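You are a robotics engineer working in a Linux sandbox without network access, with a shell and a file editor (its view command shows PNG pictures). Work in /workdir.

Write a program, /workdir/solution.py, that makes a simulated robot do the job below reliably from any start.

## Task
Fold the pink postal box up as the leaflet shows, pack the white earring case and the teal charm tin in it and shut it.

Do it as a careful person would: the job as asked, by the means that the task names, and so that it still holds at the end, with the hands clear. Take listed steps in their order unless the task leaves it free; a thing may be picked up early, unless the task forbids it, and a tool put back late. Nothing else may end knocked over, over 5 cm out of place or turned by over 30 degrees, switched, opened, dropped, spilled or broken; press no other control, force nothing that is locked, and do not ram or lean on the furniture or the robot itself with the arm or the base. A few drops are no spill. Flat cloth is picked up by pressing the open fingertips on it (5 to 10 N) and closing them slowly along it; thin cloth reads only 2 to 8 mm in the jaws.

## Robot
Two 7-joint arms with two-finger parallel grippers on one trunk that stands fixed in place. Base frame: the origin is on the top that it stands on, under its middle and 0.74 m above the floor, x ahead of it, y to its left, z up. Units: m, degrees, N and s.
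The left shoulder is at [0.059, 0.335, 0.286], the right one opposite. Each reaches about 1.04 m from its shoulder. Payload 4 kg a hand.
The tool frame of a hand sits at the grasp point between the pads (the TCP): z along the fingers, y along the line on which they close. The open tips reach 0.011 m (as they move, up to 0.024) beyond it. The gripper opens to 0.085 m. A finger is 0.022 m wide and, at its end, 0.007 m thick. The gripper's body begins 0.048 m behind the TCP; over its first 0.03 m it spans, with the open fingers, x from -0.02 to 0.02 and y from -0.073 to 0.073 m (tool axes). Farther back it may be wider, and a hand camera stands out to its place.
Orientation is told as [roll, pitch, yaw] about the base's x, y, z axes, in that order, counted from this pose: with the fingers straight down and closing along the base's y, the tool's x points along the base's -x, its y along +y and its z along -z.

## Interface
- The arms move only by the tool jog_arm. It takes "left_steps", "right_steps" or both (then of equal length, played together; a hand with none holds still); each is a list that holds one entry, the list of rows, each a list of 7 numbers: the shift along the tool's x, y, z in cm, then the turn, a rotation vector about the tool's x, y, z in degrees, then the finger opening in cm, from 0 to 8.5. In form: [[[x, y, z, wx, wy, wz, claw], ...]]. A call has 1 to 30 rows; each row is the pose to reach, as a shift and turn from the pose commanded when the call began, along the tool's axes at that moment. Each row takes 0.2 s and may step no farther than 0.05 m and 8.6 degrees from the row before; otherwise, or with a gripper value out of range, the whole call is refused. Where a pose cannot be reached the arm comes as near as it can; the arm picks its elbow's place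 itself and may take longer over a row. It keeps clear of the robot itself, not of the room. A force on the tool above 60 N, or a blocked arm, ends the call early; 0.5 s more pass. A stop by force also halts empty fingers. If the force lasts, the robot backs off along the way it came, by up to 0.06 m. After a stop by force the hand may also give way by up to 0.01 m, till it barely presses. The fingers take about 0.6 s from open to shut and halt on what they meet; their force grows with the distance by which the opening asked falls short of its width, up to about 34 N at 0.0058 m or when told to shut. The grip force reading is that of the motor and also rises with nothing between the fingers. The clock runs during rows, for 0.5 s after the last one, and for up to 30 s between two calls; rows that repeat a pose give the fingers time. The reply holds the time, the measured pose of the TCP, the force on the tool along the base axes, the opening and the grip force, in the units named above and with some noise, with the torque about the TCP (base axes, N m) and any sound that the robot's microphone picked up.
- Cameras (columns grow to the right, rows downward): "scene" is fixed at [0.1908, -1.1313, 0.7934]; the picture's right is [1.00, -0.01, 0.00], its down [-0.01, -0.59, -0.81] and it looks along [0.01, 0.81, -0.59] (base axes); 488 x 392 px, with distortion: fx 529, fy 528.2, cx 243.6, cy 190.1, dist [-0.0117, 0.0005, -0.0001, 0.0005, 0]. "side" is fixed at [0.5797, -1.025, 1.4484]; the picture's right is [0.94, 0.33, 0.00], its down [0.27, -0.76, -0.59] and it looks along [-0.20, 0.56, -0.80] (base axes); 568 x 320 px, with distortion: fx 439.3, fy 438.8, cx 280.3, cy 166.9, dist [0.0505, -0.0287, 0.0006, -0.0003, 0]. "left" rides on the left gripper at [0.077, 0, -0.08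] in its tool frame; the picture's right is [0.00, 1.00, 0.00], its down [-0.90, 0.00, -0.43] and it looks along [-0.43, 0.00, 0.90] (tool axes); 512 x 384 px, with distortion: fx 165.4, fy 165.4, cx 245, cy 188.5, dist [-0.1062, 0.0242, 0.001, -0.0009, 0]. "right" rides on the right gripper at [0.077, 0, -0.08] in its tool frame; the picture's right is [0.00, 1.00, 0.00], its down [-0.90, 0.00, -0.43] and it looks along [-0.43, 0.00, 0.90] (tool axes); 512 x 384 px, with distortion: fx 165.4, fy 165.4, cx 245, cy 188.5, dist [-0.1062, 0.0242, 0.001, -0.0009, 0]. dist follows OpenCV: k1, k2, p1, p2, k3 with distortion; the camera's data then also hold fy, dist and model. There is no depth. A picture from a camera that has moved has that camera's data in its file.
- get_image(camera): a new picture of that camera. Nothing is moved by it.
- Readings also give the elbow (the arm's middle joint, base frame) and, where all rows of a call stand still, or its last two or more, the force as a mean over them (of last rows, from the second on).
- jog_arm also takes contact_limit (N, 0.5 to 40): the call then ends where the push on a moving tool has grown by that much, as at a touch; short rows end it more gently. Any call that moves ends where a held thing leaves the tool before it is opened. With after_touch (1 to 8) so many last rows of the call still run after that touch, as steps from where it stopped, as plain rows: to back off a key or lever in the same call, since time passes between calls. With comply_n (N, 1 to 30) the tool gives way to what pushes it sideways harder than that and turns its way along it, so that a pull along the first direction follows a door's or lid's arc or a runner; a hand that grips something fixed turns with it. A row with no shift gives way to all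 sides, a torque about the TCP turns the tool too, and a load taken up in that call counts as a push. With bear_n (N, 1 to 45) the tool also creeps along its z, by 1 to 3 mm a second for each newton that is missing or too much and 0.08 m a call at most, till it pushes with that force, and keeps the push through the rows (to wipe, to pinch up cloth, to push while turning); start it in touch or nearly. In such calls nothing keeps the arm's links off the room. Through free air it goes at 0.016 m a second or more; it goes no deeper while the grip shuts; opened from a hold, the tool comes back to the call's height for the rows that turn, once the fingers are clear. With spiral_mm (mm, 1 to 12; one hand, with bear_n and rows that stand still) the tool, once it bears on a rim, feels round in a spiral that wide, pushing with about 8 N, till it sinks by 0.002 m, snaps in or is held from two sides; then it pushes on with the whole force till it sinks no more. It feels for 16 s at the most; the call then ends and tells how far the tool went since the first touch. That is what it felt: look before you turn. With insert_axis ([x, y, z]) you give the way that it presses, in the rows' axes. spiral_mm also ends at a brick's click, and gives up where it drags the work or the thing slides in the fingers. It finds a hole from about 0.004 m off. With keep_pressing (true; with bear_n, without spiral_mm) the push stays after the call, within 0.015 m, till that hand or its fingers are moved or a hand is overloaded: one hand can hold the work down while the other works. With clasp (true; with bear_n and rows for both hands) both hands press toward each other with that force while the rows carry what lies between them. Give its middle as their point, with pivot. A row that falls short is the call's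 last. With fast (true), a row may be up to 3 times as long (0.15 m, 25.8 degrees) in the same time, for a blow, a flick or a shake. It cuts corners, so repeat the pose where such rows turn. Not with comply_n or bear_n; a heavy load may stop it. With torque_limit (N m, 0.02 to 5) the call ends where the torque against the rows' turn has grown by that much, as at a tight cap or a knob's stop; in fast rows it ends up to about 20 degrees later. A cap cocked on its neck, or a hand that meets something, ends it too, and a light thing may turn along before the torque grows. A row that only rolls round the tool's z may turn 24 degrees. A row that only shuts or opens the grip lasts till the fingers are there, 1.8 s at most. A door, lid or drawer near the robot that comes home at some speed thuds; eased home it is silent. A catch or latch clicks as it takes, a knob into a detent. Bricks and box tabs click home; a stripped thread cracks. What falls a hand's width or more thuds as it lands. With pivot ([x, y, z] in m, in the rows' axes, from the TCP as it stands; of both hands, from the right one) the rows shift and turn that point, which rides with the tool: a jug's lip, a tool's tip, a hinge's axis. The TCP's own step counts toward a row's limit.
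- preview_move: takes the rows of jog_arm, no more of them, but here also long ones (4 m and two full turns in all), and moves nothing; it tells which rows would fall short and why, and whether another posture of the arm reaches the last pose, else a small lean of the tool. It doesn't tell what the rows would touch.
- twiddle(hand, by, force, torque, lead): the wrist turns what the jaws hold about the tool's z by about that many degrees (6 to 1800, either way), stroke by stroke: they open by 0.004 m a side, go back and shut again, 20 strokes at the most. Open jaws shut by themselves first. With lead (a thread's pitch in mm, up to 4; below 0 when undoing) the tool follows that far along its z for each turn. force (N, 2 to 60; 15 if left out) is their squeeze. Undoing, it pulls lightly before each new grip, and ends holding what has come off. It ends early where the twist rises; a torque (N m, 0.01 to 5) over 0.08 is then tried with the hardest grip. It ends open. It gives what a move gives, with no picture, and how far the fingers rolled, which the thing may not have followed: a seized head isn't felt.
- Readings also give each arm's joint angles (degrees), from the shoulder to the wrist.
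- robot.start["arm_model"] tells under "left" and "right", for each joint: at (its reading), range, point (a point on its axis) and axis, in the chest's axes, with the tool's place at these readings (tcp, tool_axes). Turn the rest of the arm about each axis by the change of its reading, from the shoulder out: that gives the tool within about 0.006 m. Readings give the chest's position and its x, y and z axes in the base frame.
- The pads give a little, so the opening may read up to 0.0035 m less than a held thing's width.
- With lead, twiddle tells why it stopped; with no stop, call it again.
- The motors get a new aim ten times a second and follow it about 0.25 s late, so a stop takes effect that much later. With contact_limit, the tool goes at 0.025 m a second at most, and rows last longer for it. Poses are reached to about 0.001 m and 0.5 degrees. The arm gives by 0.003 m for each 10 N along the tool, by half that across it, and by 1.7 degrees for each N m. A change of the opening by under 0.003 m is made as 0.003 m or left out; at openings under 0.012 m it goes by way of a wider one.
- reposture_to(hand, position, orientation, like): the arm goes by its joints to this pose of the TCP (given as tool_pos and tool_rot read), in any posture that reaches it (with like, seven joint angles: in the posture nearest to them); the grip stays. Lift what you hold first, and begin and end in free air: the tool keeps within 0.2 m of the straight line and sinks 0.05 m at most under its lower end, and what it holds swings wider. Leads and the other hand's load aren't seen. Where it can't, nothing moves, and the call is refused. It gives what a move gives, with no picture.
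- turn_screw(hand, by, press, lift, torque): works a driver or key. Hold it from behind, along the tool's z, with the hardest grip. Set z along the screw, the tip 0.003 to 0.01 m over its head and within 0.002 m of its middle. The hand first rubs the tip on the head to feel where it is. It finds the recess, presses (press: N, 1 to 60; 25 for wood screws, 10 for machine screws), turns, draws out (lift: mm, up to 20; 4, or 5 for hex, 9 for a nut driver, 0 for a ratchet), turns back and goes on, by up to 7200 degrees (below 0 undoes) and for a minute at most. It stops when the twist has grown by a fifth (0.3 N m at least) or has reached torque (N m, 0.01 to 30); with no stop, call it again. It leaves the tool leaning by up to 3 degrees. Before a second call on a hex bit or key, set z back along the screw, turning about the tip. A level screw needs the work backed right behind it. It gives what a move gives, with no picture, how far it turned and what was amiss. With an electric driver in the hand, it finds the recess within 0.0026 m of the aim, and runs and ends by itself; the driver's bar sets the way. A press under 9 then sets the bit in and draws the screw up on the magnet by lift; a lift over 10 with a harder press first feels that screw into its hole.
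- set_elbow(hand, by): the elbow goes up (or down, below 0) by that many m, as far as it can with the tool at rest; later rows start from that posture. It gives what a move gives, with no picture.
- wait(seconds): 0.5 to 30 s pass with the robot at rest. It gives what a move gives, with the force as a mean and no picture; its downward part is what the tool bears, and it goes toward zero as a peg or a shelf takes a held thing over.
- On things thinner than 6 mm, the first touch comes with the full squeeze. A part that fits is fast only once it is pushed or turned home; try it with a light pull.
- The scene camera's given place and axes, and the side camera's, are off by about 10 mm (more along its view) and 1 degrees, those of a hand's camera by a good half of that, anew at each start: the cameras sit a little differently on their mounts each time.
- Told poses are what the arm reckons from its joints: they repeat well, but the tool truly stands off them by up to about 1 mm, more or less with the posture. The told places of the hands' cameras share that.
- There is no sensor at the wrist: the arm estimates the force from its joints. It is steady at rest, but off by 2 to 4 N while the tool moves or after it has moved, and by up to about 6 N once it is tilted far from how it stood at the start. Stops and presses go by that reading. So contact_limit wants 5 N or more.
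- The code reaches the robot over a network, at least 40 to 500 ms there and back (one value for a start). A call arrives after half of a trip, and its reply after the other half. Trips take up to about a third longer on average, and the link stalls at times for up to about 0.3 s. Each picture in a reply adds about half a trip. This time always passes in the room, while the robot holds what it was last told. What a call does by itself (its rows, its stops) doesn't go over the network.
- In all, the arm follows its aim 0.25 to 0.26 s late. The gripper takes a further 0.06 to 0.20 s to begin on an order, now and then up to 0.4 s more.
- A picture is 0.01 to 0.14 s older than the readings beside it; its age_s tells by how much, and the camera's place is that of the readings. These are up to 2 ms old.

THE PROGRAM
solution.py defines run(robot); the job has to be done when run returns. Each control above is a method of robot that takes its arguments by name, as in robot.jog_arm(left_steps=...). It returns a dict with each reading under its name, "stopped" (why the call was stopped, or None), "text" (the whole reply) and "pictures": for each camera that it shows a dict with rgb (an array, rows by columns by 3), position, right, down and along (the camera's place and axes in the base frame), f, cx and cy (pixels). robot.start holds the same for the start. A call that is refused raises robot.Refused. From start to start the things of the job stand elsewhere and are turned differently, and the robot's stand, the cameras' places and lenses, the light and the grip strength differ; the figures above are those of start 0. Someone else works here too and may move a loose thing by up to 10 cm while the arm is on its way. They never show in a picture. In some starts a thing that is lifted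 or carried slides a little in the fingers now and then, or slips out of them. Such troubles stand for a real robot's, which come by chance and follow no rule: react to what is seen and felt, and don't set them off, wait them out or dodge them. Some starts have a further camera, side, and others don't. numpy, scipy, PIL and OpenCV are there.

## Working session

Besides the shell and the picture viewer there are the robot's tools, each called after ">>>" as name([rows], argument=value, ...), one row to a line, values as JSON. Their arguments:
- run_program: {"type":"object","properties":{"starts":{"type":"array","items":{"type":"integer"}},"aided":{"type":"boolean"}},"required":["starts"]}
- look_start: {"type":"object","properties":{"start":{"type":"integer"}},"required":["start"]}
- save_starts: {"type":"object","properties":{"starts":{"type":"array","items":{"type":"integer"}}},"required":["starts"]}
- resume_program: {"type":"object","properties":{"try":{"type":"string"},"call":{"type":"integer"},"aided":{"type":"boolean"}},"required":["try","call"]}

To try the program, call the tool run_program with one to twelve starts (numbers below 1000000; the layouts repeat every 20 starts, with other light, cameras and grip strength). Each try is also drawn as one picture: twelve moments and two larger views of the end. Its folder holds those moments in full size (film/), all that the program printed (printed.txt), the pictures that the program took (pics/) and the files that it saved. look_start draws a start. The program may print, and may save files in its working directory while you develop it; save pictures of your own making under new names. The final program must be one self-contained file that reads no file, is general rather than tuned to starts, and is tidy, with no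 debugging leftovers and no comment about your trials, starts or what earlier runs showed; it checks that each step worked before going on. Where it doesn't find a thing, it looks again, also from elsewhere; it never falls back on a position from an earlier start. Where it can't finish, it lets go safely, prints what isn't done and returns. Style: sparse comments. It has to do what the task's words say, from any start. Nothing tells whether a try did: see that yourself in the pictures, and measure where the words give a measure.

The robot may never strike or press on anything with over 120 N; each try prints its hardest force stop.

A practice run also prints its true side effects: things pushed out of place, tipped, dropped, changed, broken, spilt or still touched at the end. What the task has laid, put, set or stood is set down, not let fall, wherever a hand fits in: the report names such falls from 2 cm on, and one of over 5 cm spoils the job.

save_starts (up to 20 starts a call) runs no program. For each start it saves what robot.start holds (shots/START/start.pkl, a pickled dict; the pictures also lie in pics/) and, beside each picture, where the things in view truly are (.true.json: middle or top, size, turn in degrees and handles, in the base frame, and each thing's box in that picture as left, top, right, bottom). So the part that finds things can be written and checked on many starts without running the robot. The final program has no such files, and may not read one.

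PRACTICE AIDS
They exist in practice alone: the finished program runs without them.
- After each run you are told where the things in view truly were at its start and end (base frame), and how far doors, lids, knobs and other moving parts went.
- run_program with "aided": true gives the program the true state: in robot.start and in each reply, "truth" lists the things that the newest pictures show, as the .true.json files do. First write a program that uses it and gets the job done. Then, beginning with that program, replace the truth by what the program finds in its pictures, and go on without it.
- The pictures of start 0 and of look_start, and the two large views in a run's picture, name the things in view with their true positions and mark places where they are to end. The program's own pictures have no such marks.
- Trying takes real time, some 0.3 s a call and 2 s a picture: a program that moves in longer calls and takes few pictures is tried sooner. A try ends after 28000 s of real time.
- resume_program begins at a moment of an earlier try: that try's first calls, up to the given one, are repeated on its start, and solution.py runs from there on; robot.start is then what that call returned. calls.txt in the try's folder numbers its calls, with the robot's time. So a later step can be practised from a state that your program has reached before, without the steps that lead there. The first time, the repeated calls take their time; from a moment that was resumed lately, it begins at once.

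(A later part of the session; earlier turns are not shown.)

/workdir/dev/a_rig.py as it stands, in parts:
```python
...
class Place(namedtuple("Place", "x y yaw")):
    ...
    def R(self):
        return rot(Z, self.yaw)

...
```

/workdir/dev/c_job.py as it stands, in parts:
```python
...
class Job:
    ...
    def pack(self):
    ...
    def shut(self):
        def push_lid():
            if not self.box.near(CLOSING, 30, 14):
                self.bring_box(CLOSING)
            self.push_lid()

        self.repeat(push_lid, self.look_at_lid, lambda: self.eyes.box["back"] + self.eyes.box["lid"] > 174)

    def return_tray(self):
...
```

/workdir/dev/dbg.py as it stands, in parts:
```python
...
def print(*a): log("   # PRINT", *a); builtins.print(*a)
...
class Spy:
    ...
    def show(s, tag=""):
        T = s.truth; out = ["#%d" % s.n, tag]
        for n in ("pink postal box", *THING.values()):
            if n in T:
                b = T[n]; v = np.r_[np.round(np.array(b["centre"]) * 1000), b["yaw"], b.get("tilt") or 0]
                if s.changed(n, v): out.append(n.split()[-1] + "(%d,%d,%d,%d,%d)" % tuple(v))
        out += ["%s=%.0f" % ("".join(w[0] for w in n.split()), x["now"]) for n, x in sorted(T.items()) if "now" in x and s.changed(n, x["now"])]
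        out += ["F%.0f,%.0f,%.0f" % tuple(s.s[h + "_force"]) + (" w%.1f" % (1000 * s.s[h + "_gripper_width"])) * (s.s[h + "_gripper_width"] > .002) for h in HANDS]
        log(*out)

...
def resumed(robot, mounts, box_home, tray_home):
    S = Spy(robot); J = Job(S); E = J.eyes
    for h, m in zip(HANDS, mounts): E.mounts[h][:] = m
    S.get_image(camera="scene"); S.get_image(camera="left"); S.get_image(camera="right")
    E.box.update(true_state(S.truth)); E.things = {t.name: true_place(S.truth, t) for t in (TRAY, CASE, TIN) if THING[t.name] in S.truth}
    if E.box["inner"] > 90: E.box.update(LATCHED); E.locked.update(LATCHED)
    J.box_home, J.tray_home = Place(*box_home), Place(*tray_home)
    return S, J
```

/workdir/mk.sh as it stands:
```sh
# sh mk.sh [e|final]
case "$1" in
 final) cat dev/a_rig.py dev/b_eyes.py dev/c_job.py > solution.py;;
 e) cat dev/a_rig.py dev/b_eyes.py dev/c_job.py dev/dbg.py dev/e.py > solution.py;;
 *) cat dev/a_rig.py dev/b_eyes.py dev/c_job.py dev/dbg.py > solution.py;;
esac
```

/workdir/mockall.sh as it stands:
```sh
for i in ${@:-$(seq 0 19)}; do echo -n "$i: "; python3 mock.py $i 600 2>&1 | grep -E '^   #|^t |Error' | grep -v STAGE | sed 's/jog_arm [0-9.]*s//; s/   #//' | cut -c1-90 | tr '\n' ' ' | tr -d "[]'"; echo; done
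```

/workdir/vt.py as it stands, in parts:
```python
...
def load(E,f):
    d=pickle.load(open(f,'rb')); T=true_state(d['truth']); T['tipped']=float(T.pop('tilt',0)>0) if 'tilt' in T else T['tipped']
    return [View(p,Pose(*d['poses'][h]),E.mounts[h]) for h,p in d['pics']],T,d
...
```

```bash
cd /workdir && sed -i 's/\* (s.s\[h + "_gripper_width"\] > .002)/* int(s.s[h + "_gripper_width"] > .002)/' dev/dbg.py && sh mk.sh; time sh mockall.sh 0 5 13 15
```

```text
0:  PRINT The box is folded, packed and shut. t 502.0999999999875 
5:  PRINT The box is folded, packed and shut. t 522.2999999999889 
13:  PRINT The box is folded, packed and shut. t 501.6999999999874 
15:  PRINT The box is folded, packed and shut. t 511.69999999998697 
real	0m21.003s
user	0m21.609s
sys	0m0.233s
```

```bash
cd /workdir && cat > dev/e.py <<'E'

def run(robot):
    S, J = resumed(robot, ([2.2, .4, -7.1, -.6, .4, -.4], [7.1, -1.6, 14.1, -.7, .2, -.2]), (84, -147, 40), (274, 63, 94))
    try:
        J.pack(); J.shut(); J.return_tray()
    except (Failed, Stopped) as e: print("FAILED", e)
E
sh mk.sh e
```

```text
(no output)
```

>>> resume_program(try="045_start5", call=343, aided=true)

```text
start 5: the program crashed; ended at 637 s after 8 calls; force stops 0; side effects: pb board was pushed out of place; picture: runs/046_start5/film.png
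truly, at the start (base frame, m): pink postal box middle [0.084, -0.147, 0.002], turned 40.0 degrees; white earring case middle [0.319, 0.067, 0.017], turned -86.0 degrees; pink postal box inside top [0.083, -0.146, 0.003], turned 40.0 degrees; teal charm tin middle [0.231, 0.06, 0.017], turned -86.0 degrees; order board middle [0.274, 0.063, 0.006], turned -86.0 degrees; pink postal box right front ear middle [0.225, -0.149, 0.002], turned to -0.0 degrees (shut 90.0, open 0.0); pink postal box right side middle [0.166, -0.078, 0.002], turned to -0.0 degrees (shut 90.0, open 0.0); pink postal box right back ear middle [0.107, -0.008, 0.002], turned to 0.0 degrees (shut 90.0, open 0.0)
truly, at the end (base frame, m): pink postal box middle [0.249, -0.1, 0.002], turned -103.0 degrees; white earring case middle [0.244, -0.133, 0.012], turned 167.0 degrees; pink postal box inside top [0.251, -0.1, 0.003], turned -103.0 degrees; teal charm tin middle [0.259, -0.067, 0.012], turned 167.0 degrees; pink postal box lid flap middle [0.442, -0.145, 0.133], turned to 60.3 degrees (shut 90.0, open 0.0); pink postal box right lid wing middle [0.372, -0.21, 0.089], turned to 82.6 degrees (shut 90.0, open 0.0); pink postal box left lid wing middle [0.408, -0.055, 0.089], turned to 83.0 degrees (shut 90.0, open 0.0); pink postal box lid middle [0.399, -0.135, 0.073], turned to -0.2 degrees (shut 90.0, open 0.0); pink postal box right back ear middle [0.3, -0.167, 0.028], turned to 86.6 degrees (shut 90.0, open 0.0); pink postal box left back ear middle [0.325, -0.063, 0.028], turned to 86.4 degrees (shut 90.0, open 0.0); pink postal box back wall middle [0.334, -0.12, 0.018], turned to 39.5 degrees (shut 90.0, open 0.0); pink postal box left side middle [0.268, -0.02, 0.027], turned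 to 88.8 degrees (shut 90.0, open 0.0); pink postal box right side middle [0.231, -0.18, 0.027], turned to 88.8 degrees (shut 90.0, open 0.0); pink postal box left front ear middle [0.2, -0.034, 0.028], turned to 89.6 degrees (shut 90.0, open 0.0); pink postal box wall top middle [0.188, -0.085, 0.053], turned to 81.0 degrees (shut 90.0, open 0.0); pink postal box right front ear middle [0.176, -0.137, 0.028], turned to 89.6 degrees (shut 90.0, open 0.0)
truly, parts that move: pink postal box right front ear turns from 90 (shut) to 0 (open) degrees: -0 at the start, -8.4 to 144.1 on the way, 89.6 at the end; pink postal box right side turns from 90 (shut) to 0 (open) degrees: -0 at the start, -0 to 138.7 on the way, 88.8 at the end; pink postal box right back ear turns from 90 (shut) to 0 (open) degrees: 0 at the start, -8.4 to 151.2 on the way, 86.6 at the end; pink postal box inner wall turns from 90 (shut) to 0 (open) degrees: -0 at the start, -0.9 to 109.5 on the way, 98.1 at the end; pink postal box wall top turns from 90 (shut) to 0 (open) degrees: -0 at the start, -1.3 to 97.1 on the way, 81 at the end; pink postal box front wall turns from 90 (shut) to 0 (open) degrees: -0 at the start, -0 to 92.4 on the way, 89.5 at the end; pink postal box left front ear turns from 90 (shut) to 0 (open) degrees: -0 at the start, -9.3 to 145.8 on the way, 89.6 at the end; pink postal box right lid wing turns from 90 (shut) to 0 (open) degrees: 0 at the start, 0 to 141.8 on the way, 82.6 at the end
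Traceback (most recent call last):
  File "solution.py", line 1221, in run
    J.pack(); J.shut(); J.return_tray()
    ~~~~~~^^
  File "solution.py", line 1046, in pack
    look()
    ~~~~^^
  File "solution.py", line 1036, in look
    if not (self.eyes.find(thing) and self.is_packed(thing)):
            ~~~~~~~~~~~~~~^^^^^^^
  File "solution.py", line 1192, in find
    ok = super().find(thing); out = ["#%d FIND" % S.n, thing.name, "a%.2f" % fit.last, "(%.0f,%.0f,%.0f)" % s.things[thing.name] if ok else "none"]
  File "solution.py", line 584, in find
    state = dict(guess._asdict(), z=0.0 if thing is TRAY else self.ground(guess))
                                                              ~~~~~~~~~~~^^^^^^^
  File "solution.py", line 566, in ground
    on_tray = (abs(self.things[TRAY.name].local(place.origin)[:2]) < TRAY.outline.max(0)).all()
                   ~~~~~~~~~~~^^^^^^^^^^^
KeyError: 'tray'
```

```bash
cd /workdir && cut -c1-190 runs/046_start5/log.txt
```

```text
#8 LOOK t=635  a0.89 (249,-99,-103) err 0.3,1.1,0.4
```

```bash
cd /workdir && sed -i 's/    if E.box\["inner"\] > 90: E.box.update/    E.things.setdefault("tray", TRAY_ASIDE)\n    if E.box["top"] > 70: E.box.update/' dev/dbg.py && sh mk.sh e; wc -l dev/*.py
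```

```text
  273 dev/a_rig.py
  324 dev/b_eyes.py
  495 dev/c_job.py
  217 dev/c_job_old.py
  125 dev/dbg.py
    6 dev/e.py
   57 dev/e19.py
   60 dev/e23.py
   27 dev/e24.py
   10 dev/e27.py
   16 dev/e36.py
   12 dev/head.py
   86 dev/lib0.py
 1708 total
```

>>> resume_program(try="045_start5", call=343, aided=true)

```text
start 5: the program ran to its end; ended at 820 s after 99 calls; force stops 0; side effects: none; picture: runs/047_start5/film.png
truly, at the start (base frame, m): pink postal box middle [0.084, -0.147, 0.002], turned 40.0 degrees; white earring case middle [0.319, 0.067, 0.017], turned -86.0 degrees; pink postal box inside top [0.083, -0.146, 0.003], turned 40.0 degrees; teal charm tin middle [0.231, 0.06, 0.017], turned -86.0 degrees; order board middle [0.274, 0.063, 0.006], turned -86.0 degrees; pink postal box right front ear middle [0.225, -0.149, 0.002], turned to -0.0 degrees (shut 90.0, open 0.0); pink postal box right side middle [0.166, -0.078, 0.002], turned to -0.0 degrees (shut 90.0, open 0.0); pink postal box right back ear middle [0.107, -0.008, 0.002], turned to 0.0 degrees (shut 90.0, open 0.0)
truly, at the end (base frame, m): pink postal box middle [0.145, -0.129, 0.002], turned -110.0 degrees; white earring case middle [0.136, -0.161, 0.012], turned 161.0 degrees; pink postal box inside top [0.147, -0.13, 0.003], turned -110.0 degrees; teal charm tin middle [0.158, -0.097, 0.012], turned 161.0 degrees; pink postal box back wall middle [0.208, -0.152, 0.027], turned to 89.7 degrees (shut 90.0, open 0.0); order board middle [0.274, 0.063, 0.006], turned -86.0 degrees; pink postal box right back ear middle [0.187, -0.201, 0.027], turned to 89.6 degrees (shut 90.0, open 0.0); pink postal box left back ear middle [0.223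, -0.101, 0.027], turned to 89.6 degrees (shut 90.0, open 0.0); pink postal box lid middle [0.15, -0.131, 0.049], turned to 93.4 degrees (shut 90.0, open 0.0); pink postal box left lid wing middle [0.175, -0.057, 0.03], turned to 88.0 degrees (shut 90.0, open 0.0); pink postal box left side middle [0.173, -0.052, 0.027], turned to 89.6 degrees (shut 90.0, open 0.0); pink postal box right lid wing middle [0.122, -0.203, 0.03], turned to 88.0 degrees (shut 90.0, open 0.0); pink postal box right side middle [0.118, -0.206, 0.027], turned to 89.6 degrees (shut 90.0, open 0.0); pink postal box wall top middle [0.086, -0.108, 0.053], turned to 81.2 degrees (shut 90.0, open 0.0); pink postal box lid flap middle [0.093, -0.11, 0.025], turned to 86.7 degrees (shut 90.0, open 0.0); pink postal box inner wall middle [0.089, -0.109, 0.028], turned to 97.9 degrees (shut 90.0, open 0.0)
truly, parts that move: pink postal box right front ear turns from 90 (shut) to 0 (open) degrees: -0 at the start, -0 to -0 on the way, -0 at the end; pink postal box right side turns from 90 (shut) to 0 (open) degrees: -0 at the start, -0 to 89.6 on the way, 89.6 at the end; pink postal box right back ear turns from 90 (shut) to 0 (open) degrees: 0 at the start, 0 to 90.1 on the way, 89.6 at the end; pink postal box right lid wing turns from 90 (shut) to 0 (open) degrees: 82.6 at the start, 82.6 to 88 on the way, 88 at the end; pink postal box lid flap turns from 90 (shut) to 0 (open) degrees: 60.3 at the start, 60.3 to 105.7 on the way, 86.7 at the end; pink postal box lid turns from 90 (shut) to 0 (open) degrees: -0.2 at the start, -0.2 to 93.4 on the way, 93.4 at the end; pink postal box left lid wing turns from 90 (shut) to 0 (open) degrees: 83 at the start, 83 to 88 on the way, 88 at the end; pink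 postal box back wall turns from 90 (shut) to 0 (open) degrees: 39.5 at the start, 39.5 to 90.5 on the way, 89.7 at the end
Interrupted: stopped in row 4 (right hand): the force on the tool changed by as much as was asked; the commanded pose now lies on the row's line, as far along as the tool got
Interrupted: stopped in row 4 (right hand): the force on the tool changed by as much as was asked; the commanded pose now lies on the row's line, as far along as the tool got
Interrupted: stopped in row 4 (right hand): the force on the tool changed by as much as was asked; the commanded pose now lies on the row's line, as far along as the tool got
Interrupted: stopped in row 4 (right hand): the force on the tool changed by as much as was asked; the commanded pose now lies on the row's line, as far along as the tool got
FAILED it did not work in 4 attempts
```

```bash
cd /workdir && cut -c1-190 runs/047_start5/log.txt
```

```text
#8 LOOK t=636  a0.89 (249,-100,-102) err -0.7,0.5,0.8 e+-:90/0 e--:90/0
#8 FIND earring case a0.96 (246,-132,77) err 1.6,0.8,-0.0
#8 FIND charm tin a0.93 (252,-67,-7) err -7.0,0.4,-0.0
#10 push_lid+15 box(249,-100,2,-103,0) case(244,-133,12,167,0) tin(259,-67,12,167,0) bw=40 fw=90 iw=98 lbe=86 llw=83 ls=89 lf=60 rbe=87 rlw=83 rs=89 wt=81 F2,-0,-0 F0,-1,2
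#12 push_lid+16 F1,-0,-0 F2,-1,4
#14 push_lid+17 F1,3,13 F2,-0,4
#15 push_lid+18 bw=90 lbe=90 llw=85 l=46 rbe=90 rlw=85 F0,2,13 F3,-2,3
#16 push_lid+20 case(242,-133,12,166,0) F-1,0,-1 F2,-2,3
#17 push_lid+21 llw=87 l=62 rlw=87 F-0,0,-0 F3,-1,3
#18 push_lid+22 box(248,-101,2,-105,0) F0,0,-0 F2,-1,4
#19 push_lid+23 box(250,-102,2,-107,0) case(242,-135,12,163,0) tin(261,-70,12,163,0) lf=99 F-2,1,2 F4,-2,6
#20 push_lid+25 case(240,-135,12,162,0) l=73 lf=106 F-3,1,3 F5,-1,7
#21 push_lid+26 box(248,-102,2,-109,0) lf=99 F1,-0,0 F1,-1,5
#22 push_lid+27 box(245,-102,2,-109,0) case(236,-134,12,161,0) tin(257,-70,12,161,0) l=93 lf=88 F1,-0,-0 F3,-1,8
#23 push_lid+28 F1,-0,-0 F3,-1,8
#24 push_lid+29 F1,-0,-0 F0,-2,-1
#29 LOOK t=681  a0.99 (245,-103,-108) err 0.8,-1.2,0.9 lid:81/93 e+-:90/0 e--:90/0
#34 FIND tray a0.98 (288,241,91) err -1.7,0.6,0.9
#36 drag+11 board(290,240,6,-90,0) F0,1,-0 F-1,1,0
#37 drag+12 F-0,1,3 F-1,1,0
#38 drag+13 box(145,-129,2,-110,0) case(136,-161,12,161,0) tin(158,-97,12,161,0) F1,1,3 F-1,1,0
#39 drag+15 F-2,1,-1 F-1,1,0
#44 LOOK t=706  a0.99 (146,-130,-109) err 0.7,-0.5,0.7 lid:77/93 e+-:90/0 e--:90/0
#46 slide_tray+9 F-1,1,-1 w20.1 F-1,1,1
#47 slide_tray+10 F-2,1,2 w5.7 F-1,1,1
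#48 slide_tray+12 board(274,64,6,-86,0) F-0,4,3 w5.7 F-1,1,1
#49 slide_tray+13 F0,1,-1 w20.1 F-1,1,1
#54 FIND tray a0.87 (273,64,94) err -1.4,1.0,-0.1
#60 LOOK t=733  a0.99 (146,-130,-109) err 0.9,-0.4,0.9 lid:77/93 e+-:90/0 e--:90/0
   #62 carry+13 ["stopped in row 4 (right hand): the force on the tool changed by as much as was asked; the commanded pose now lies on the row's line, as far along as the tool got"]
#62 carry+13 F-0,-1,-1 F-0,0,4 w36.1
   # PRINT Interrupted: stopped in row 4 (right hand): the force on the tool changed by as much as was asked; the commanded pose now lies on the row's line, as far along as the tool got
#63 repeat+12 F-0,-1,-1 F1,0,-1 w36.1
#69 LOOK t=755  a1.00 (146,-130,-109) err 1.0,-0.8,0.8 lid:75/93 e+-:90/0 e--:90/0
   #72 carry+13 ["stopped in row 4 (right hand): the force on the tool changed by as much as was asked; the commanded pose now lies on the row's line, as far along as the tool got"]
#72 carry+13 F-1,0,-1 F0,-1,3 w36.1
   # PRINT Interrupted: stopped in row 4 (right hand): the force on the tool changed by as much as was asked; the commanded pose now lies on the row's line, as far along as the tool got
#73 repeat+12 F-1,0,-1 F0,0,0 w36.1
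#78 LOOK t=772  a0.99 (146,-130,-109) err 0.8,-0.6,0.8 lid:73/93 e+-:90/0 e--:90/0
   #80 carry+13 ["stopped in row 4 (right hand): the force on the tool changed by as much as was asked; the commanded pose now lies on the row's line, as far along as the tool got"]
#80 carry+13 F0,1,-1 F1,1,5 w36.1
   # PRINT Interrupted: stopped in row 4 (right hand): the force on the tool changed by as much as was asked; the commanded pose now lies on the row's line, as far along as the tool got
#81 repeat+12 F0,1,-1 F0,1,0 w36.1
#87 LOOK t=793  a0.98 (146,-130,-109) err 0.8,-1.0,0.9 back:96/90 lid:74/93 e+-:90/0 e--:90/0
   #90 carry+13 ["stopped in row 4 (right hand): the force on the tool changed by as much as was asked; the commanded pose now lies on the row's line, as far along as the tool got"]
#90 carry+13 F0,1,0 F-0,-0,4 w36.1
   # PRINT Interrupted: stopped in row 4 (right hand): the force on the tool changed by as much as was asked; the commanded pose now lies on the row's line, as far along as the tool got
#91 repeat+12 F0,0,1 F-1,-0,0 w36.1
#99 LOOK t=819  a0.99 (146,-130,-109) err 0.6,-0.8,0.9 lid:73/93 e+-:90/0 e--:90/0
   # PRINT FAILED it did not work in 4 attempts
```

```bash
cd /workdir && ls runs/047_start5/pics | head -30 | tr '\n' ' '; ls runs/047_start5/*.pkl | tr '\n' ' '; cat > lk.py <<'E'
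"""python3 lk.py scale files... -> v/m.png (pictures of look pickles)"""
import sys,pickle,numpy as np,cv2
sc=float(sys.argv[1]); R=[]
for f in sys.argv[2:]:
    P=[p['rgb'] for h,p in pickle.load(open(f,'rb'))['pics']]
    R.append(np.hstack([cv2.resize(p,(int(512*sc),int(384*sc)),interpolation=cv2.INTER_CUBIC) for p in (P*2)[:2]]))
cv2.imwrite('v/m.png',np.vstack(R)[...,::-1])
E
python3 lk.py 1.3 runs/047_start5/look008.pkl runs/047_start5/look029.pkl
```

```text
394_right.json 394_right.png 395_scene.json 395_scene.png 396_left.json 396_left.png 397_right.json 397_right.png 401_left.json 401_left.png 402_right.json 402_right.png 423_left.json 423_left.png 424_right.json 424_right.png 428_left.json 428_left.png 429_right.json 429_right.png 439_left.json 439_left.png 440_right.json 440_right.png 449_left.json 449_left.png 450_right.json 450_right.png 455_left.json 455_left.png runs/047_start5/look008.pkl runs/047_start5/look029.pkl runs/047_start5/look034.pkl runs/047_start5/look044.pkl runs/047_start5/look054.pkl runs/047_start5/look060.pkl runs/047_start5/look069.pkl runs/047_start5/look078.pkl runs/047_start5/look087.pkl runs/047_start5/look099.pkl 
```

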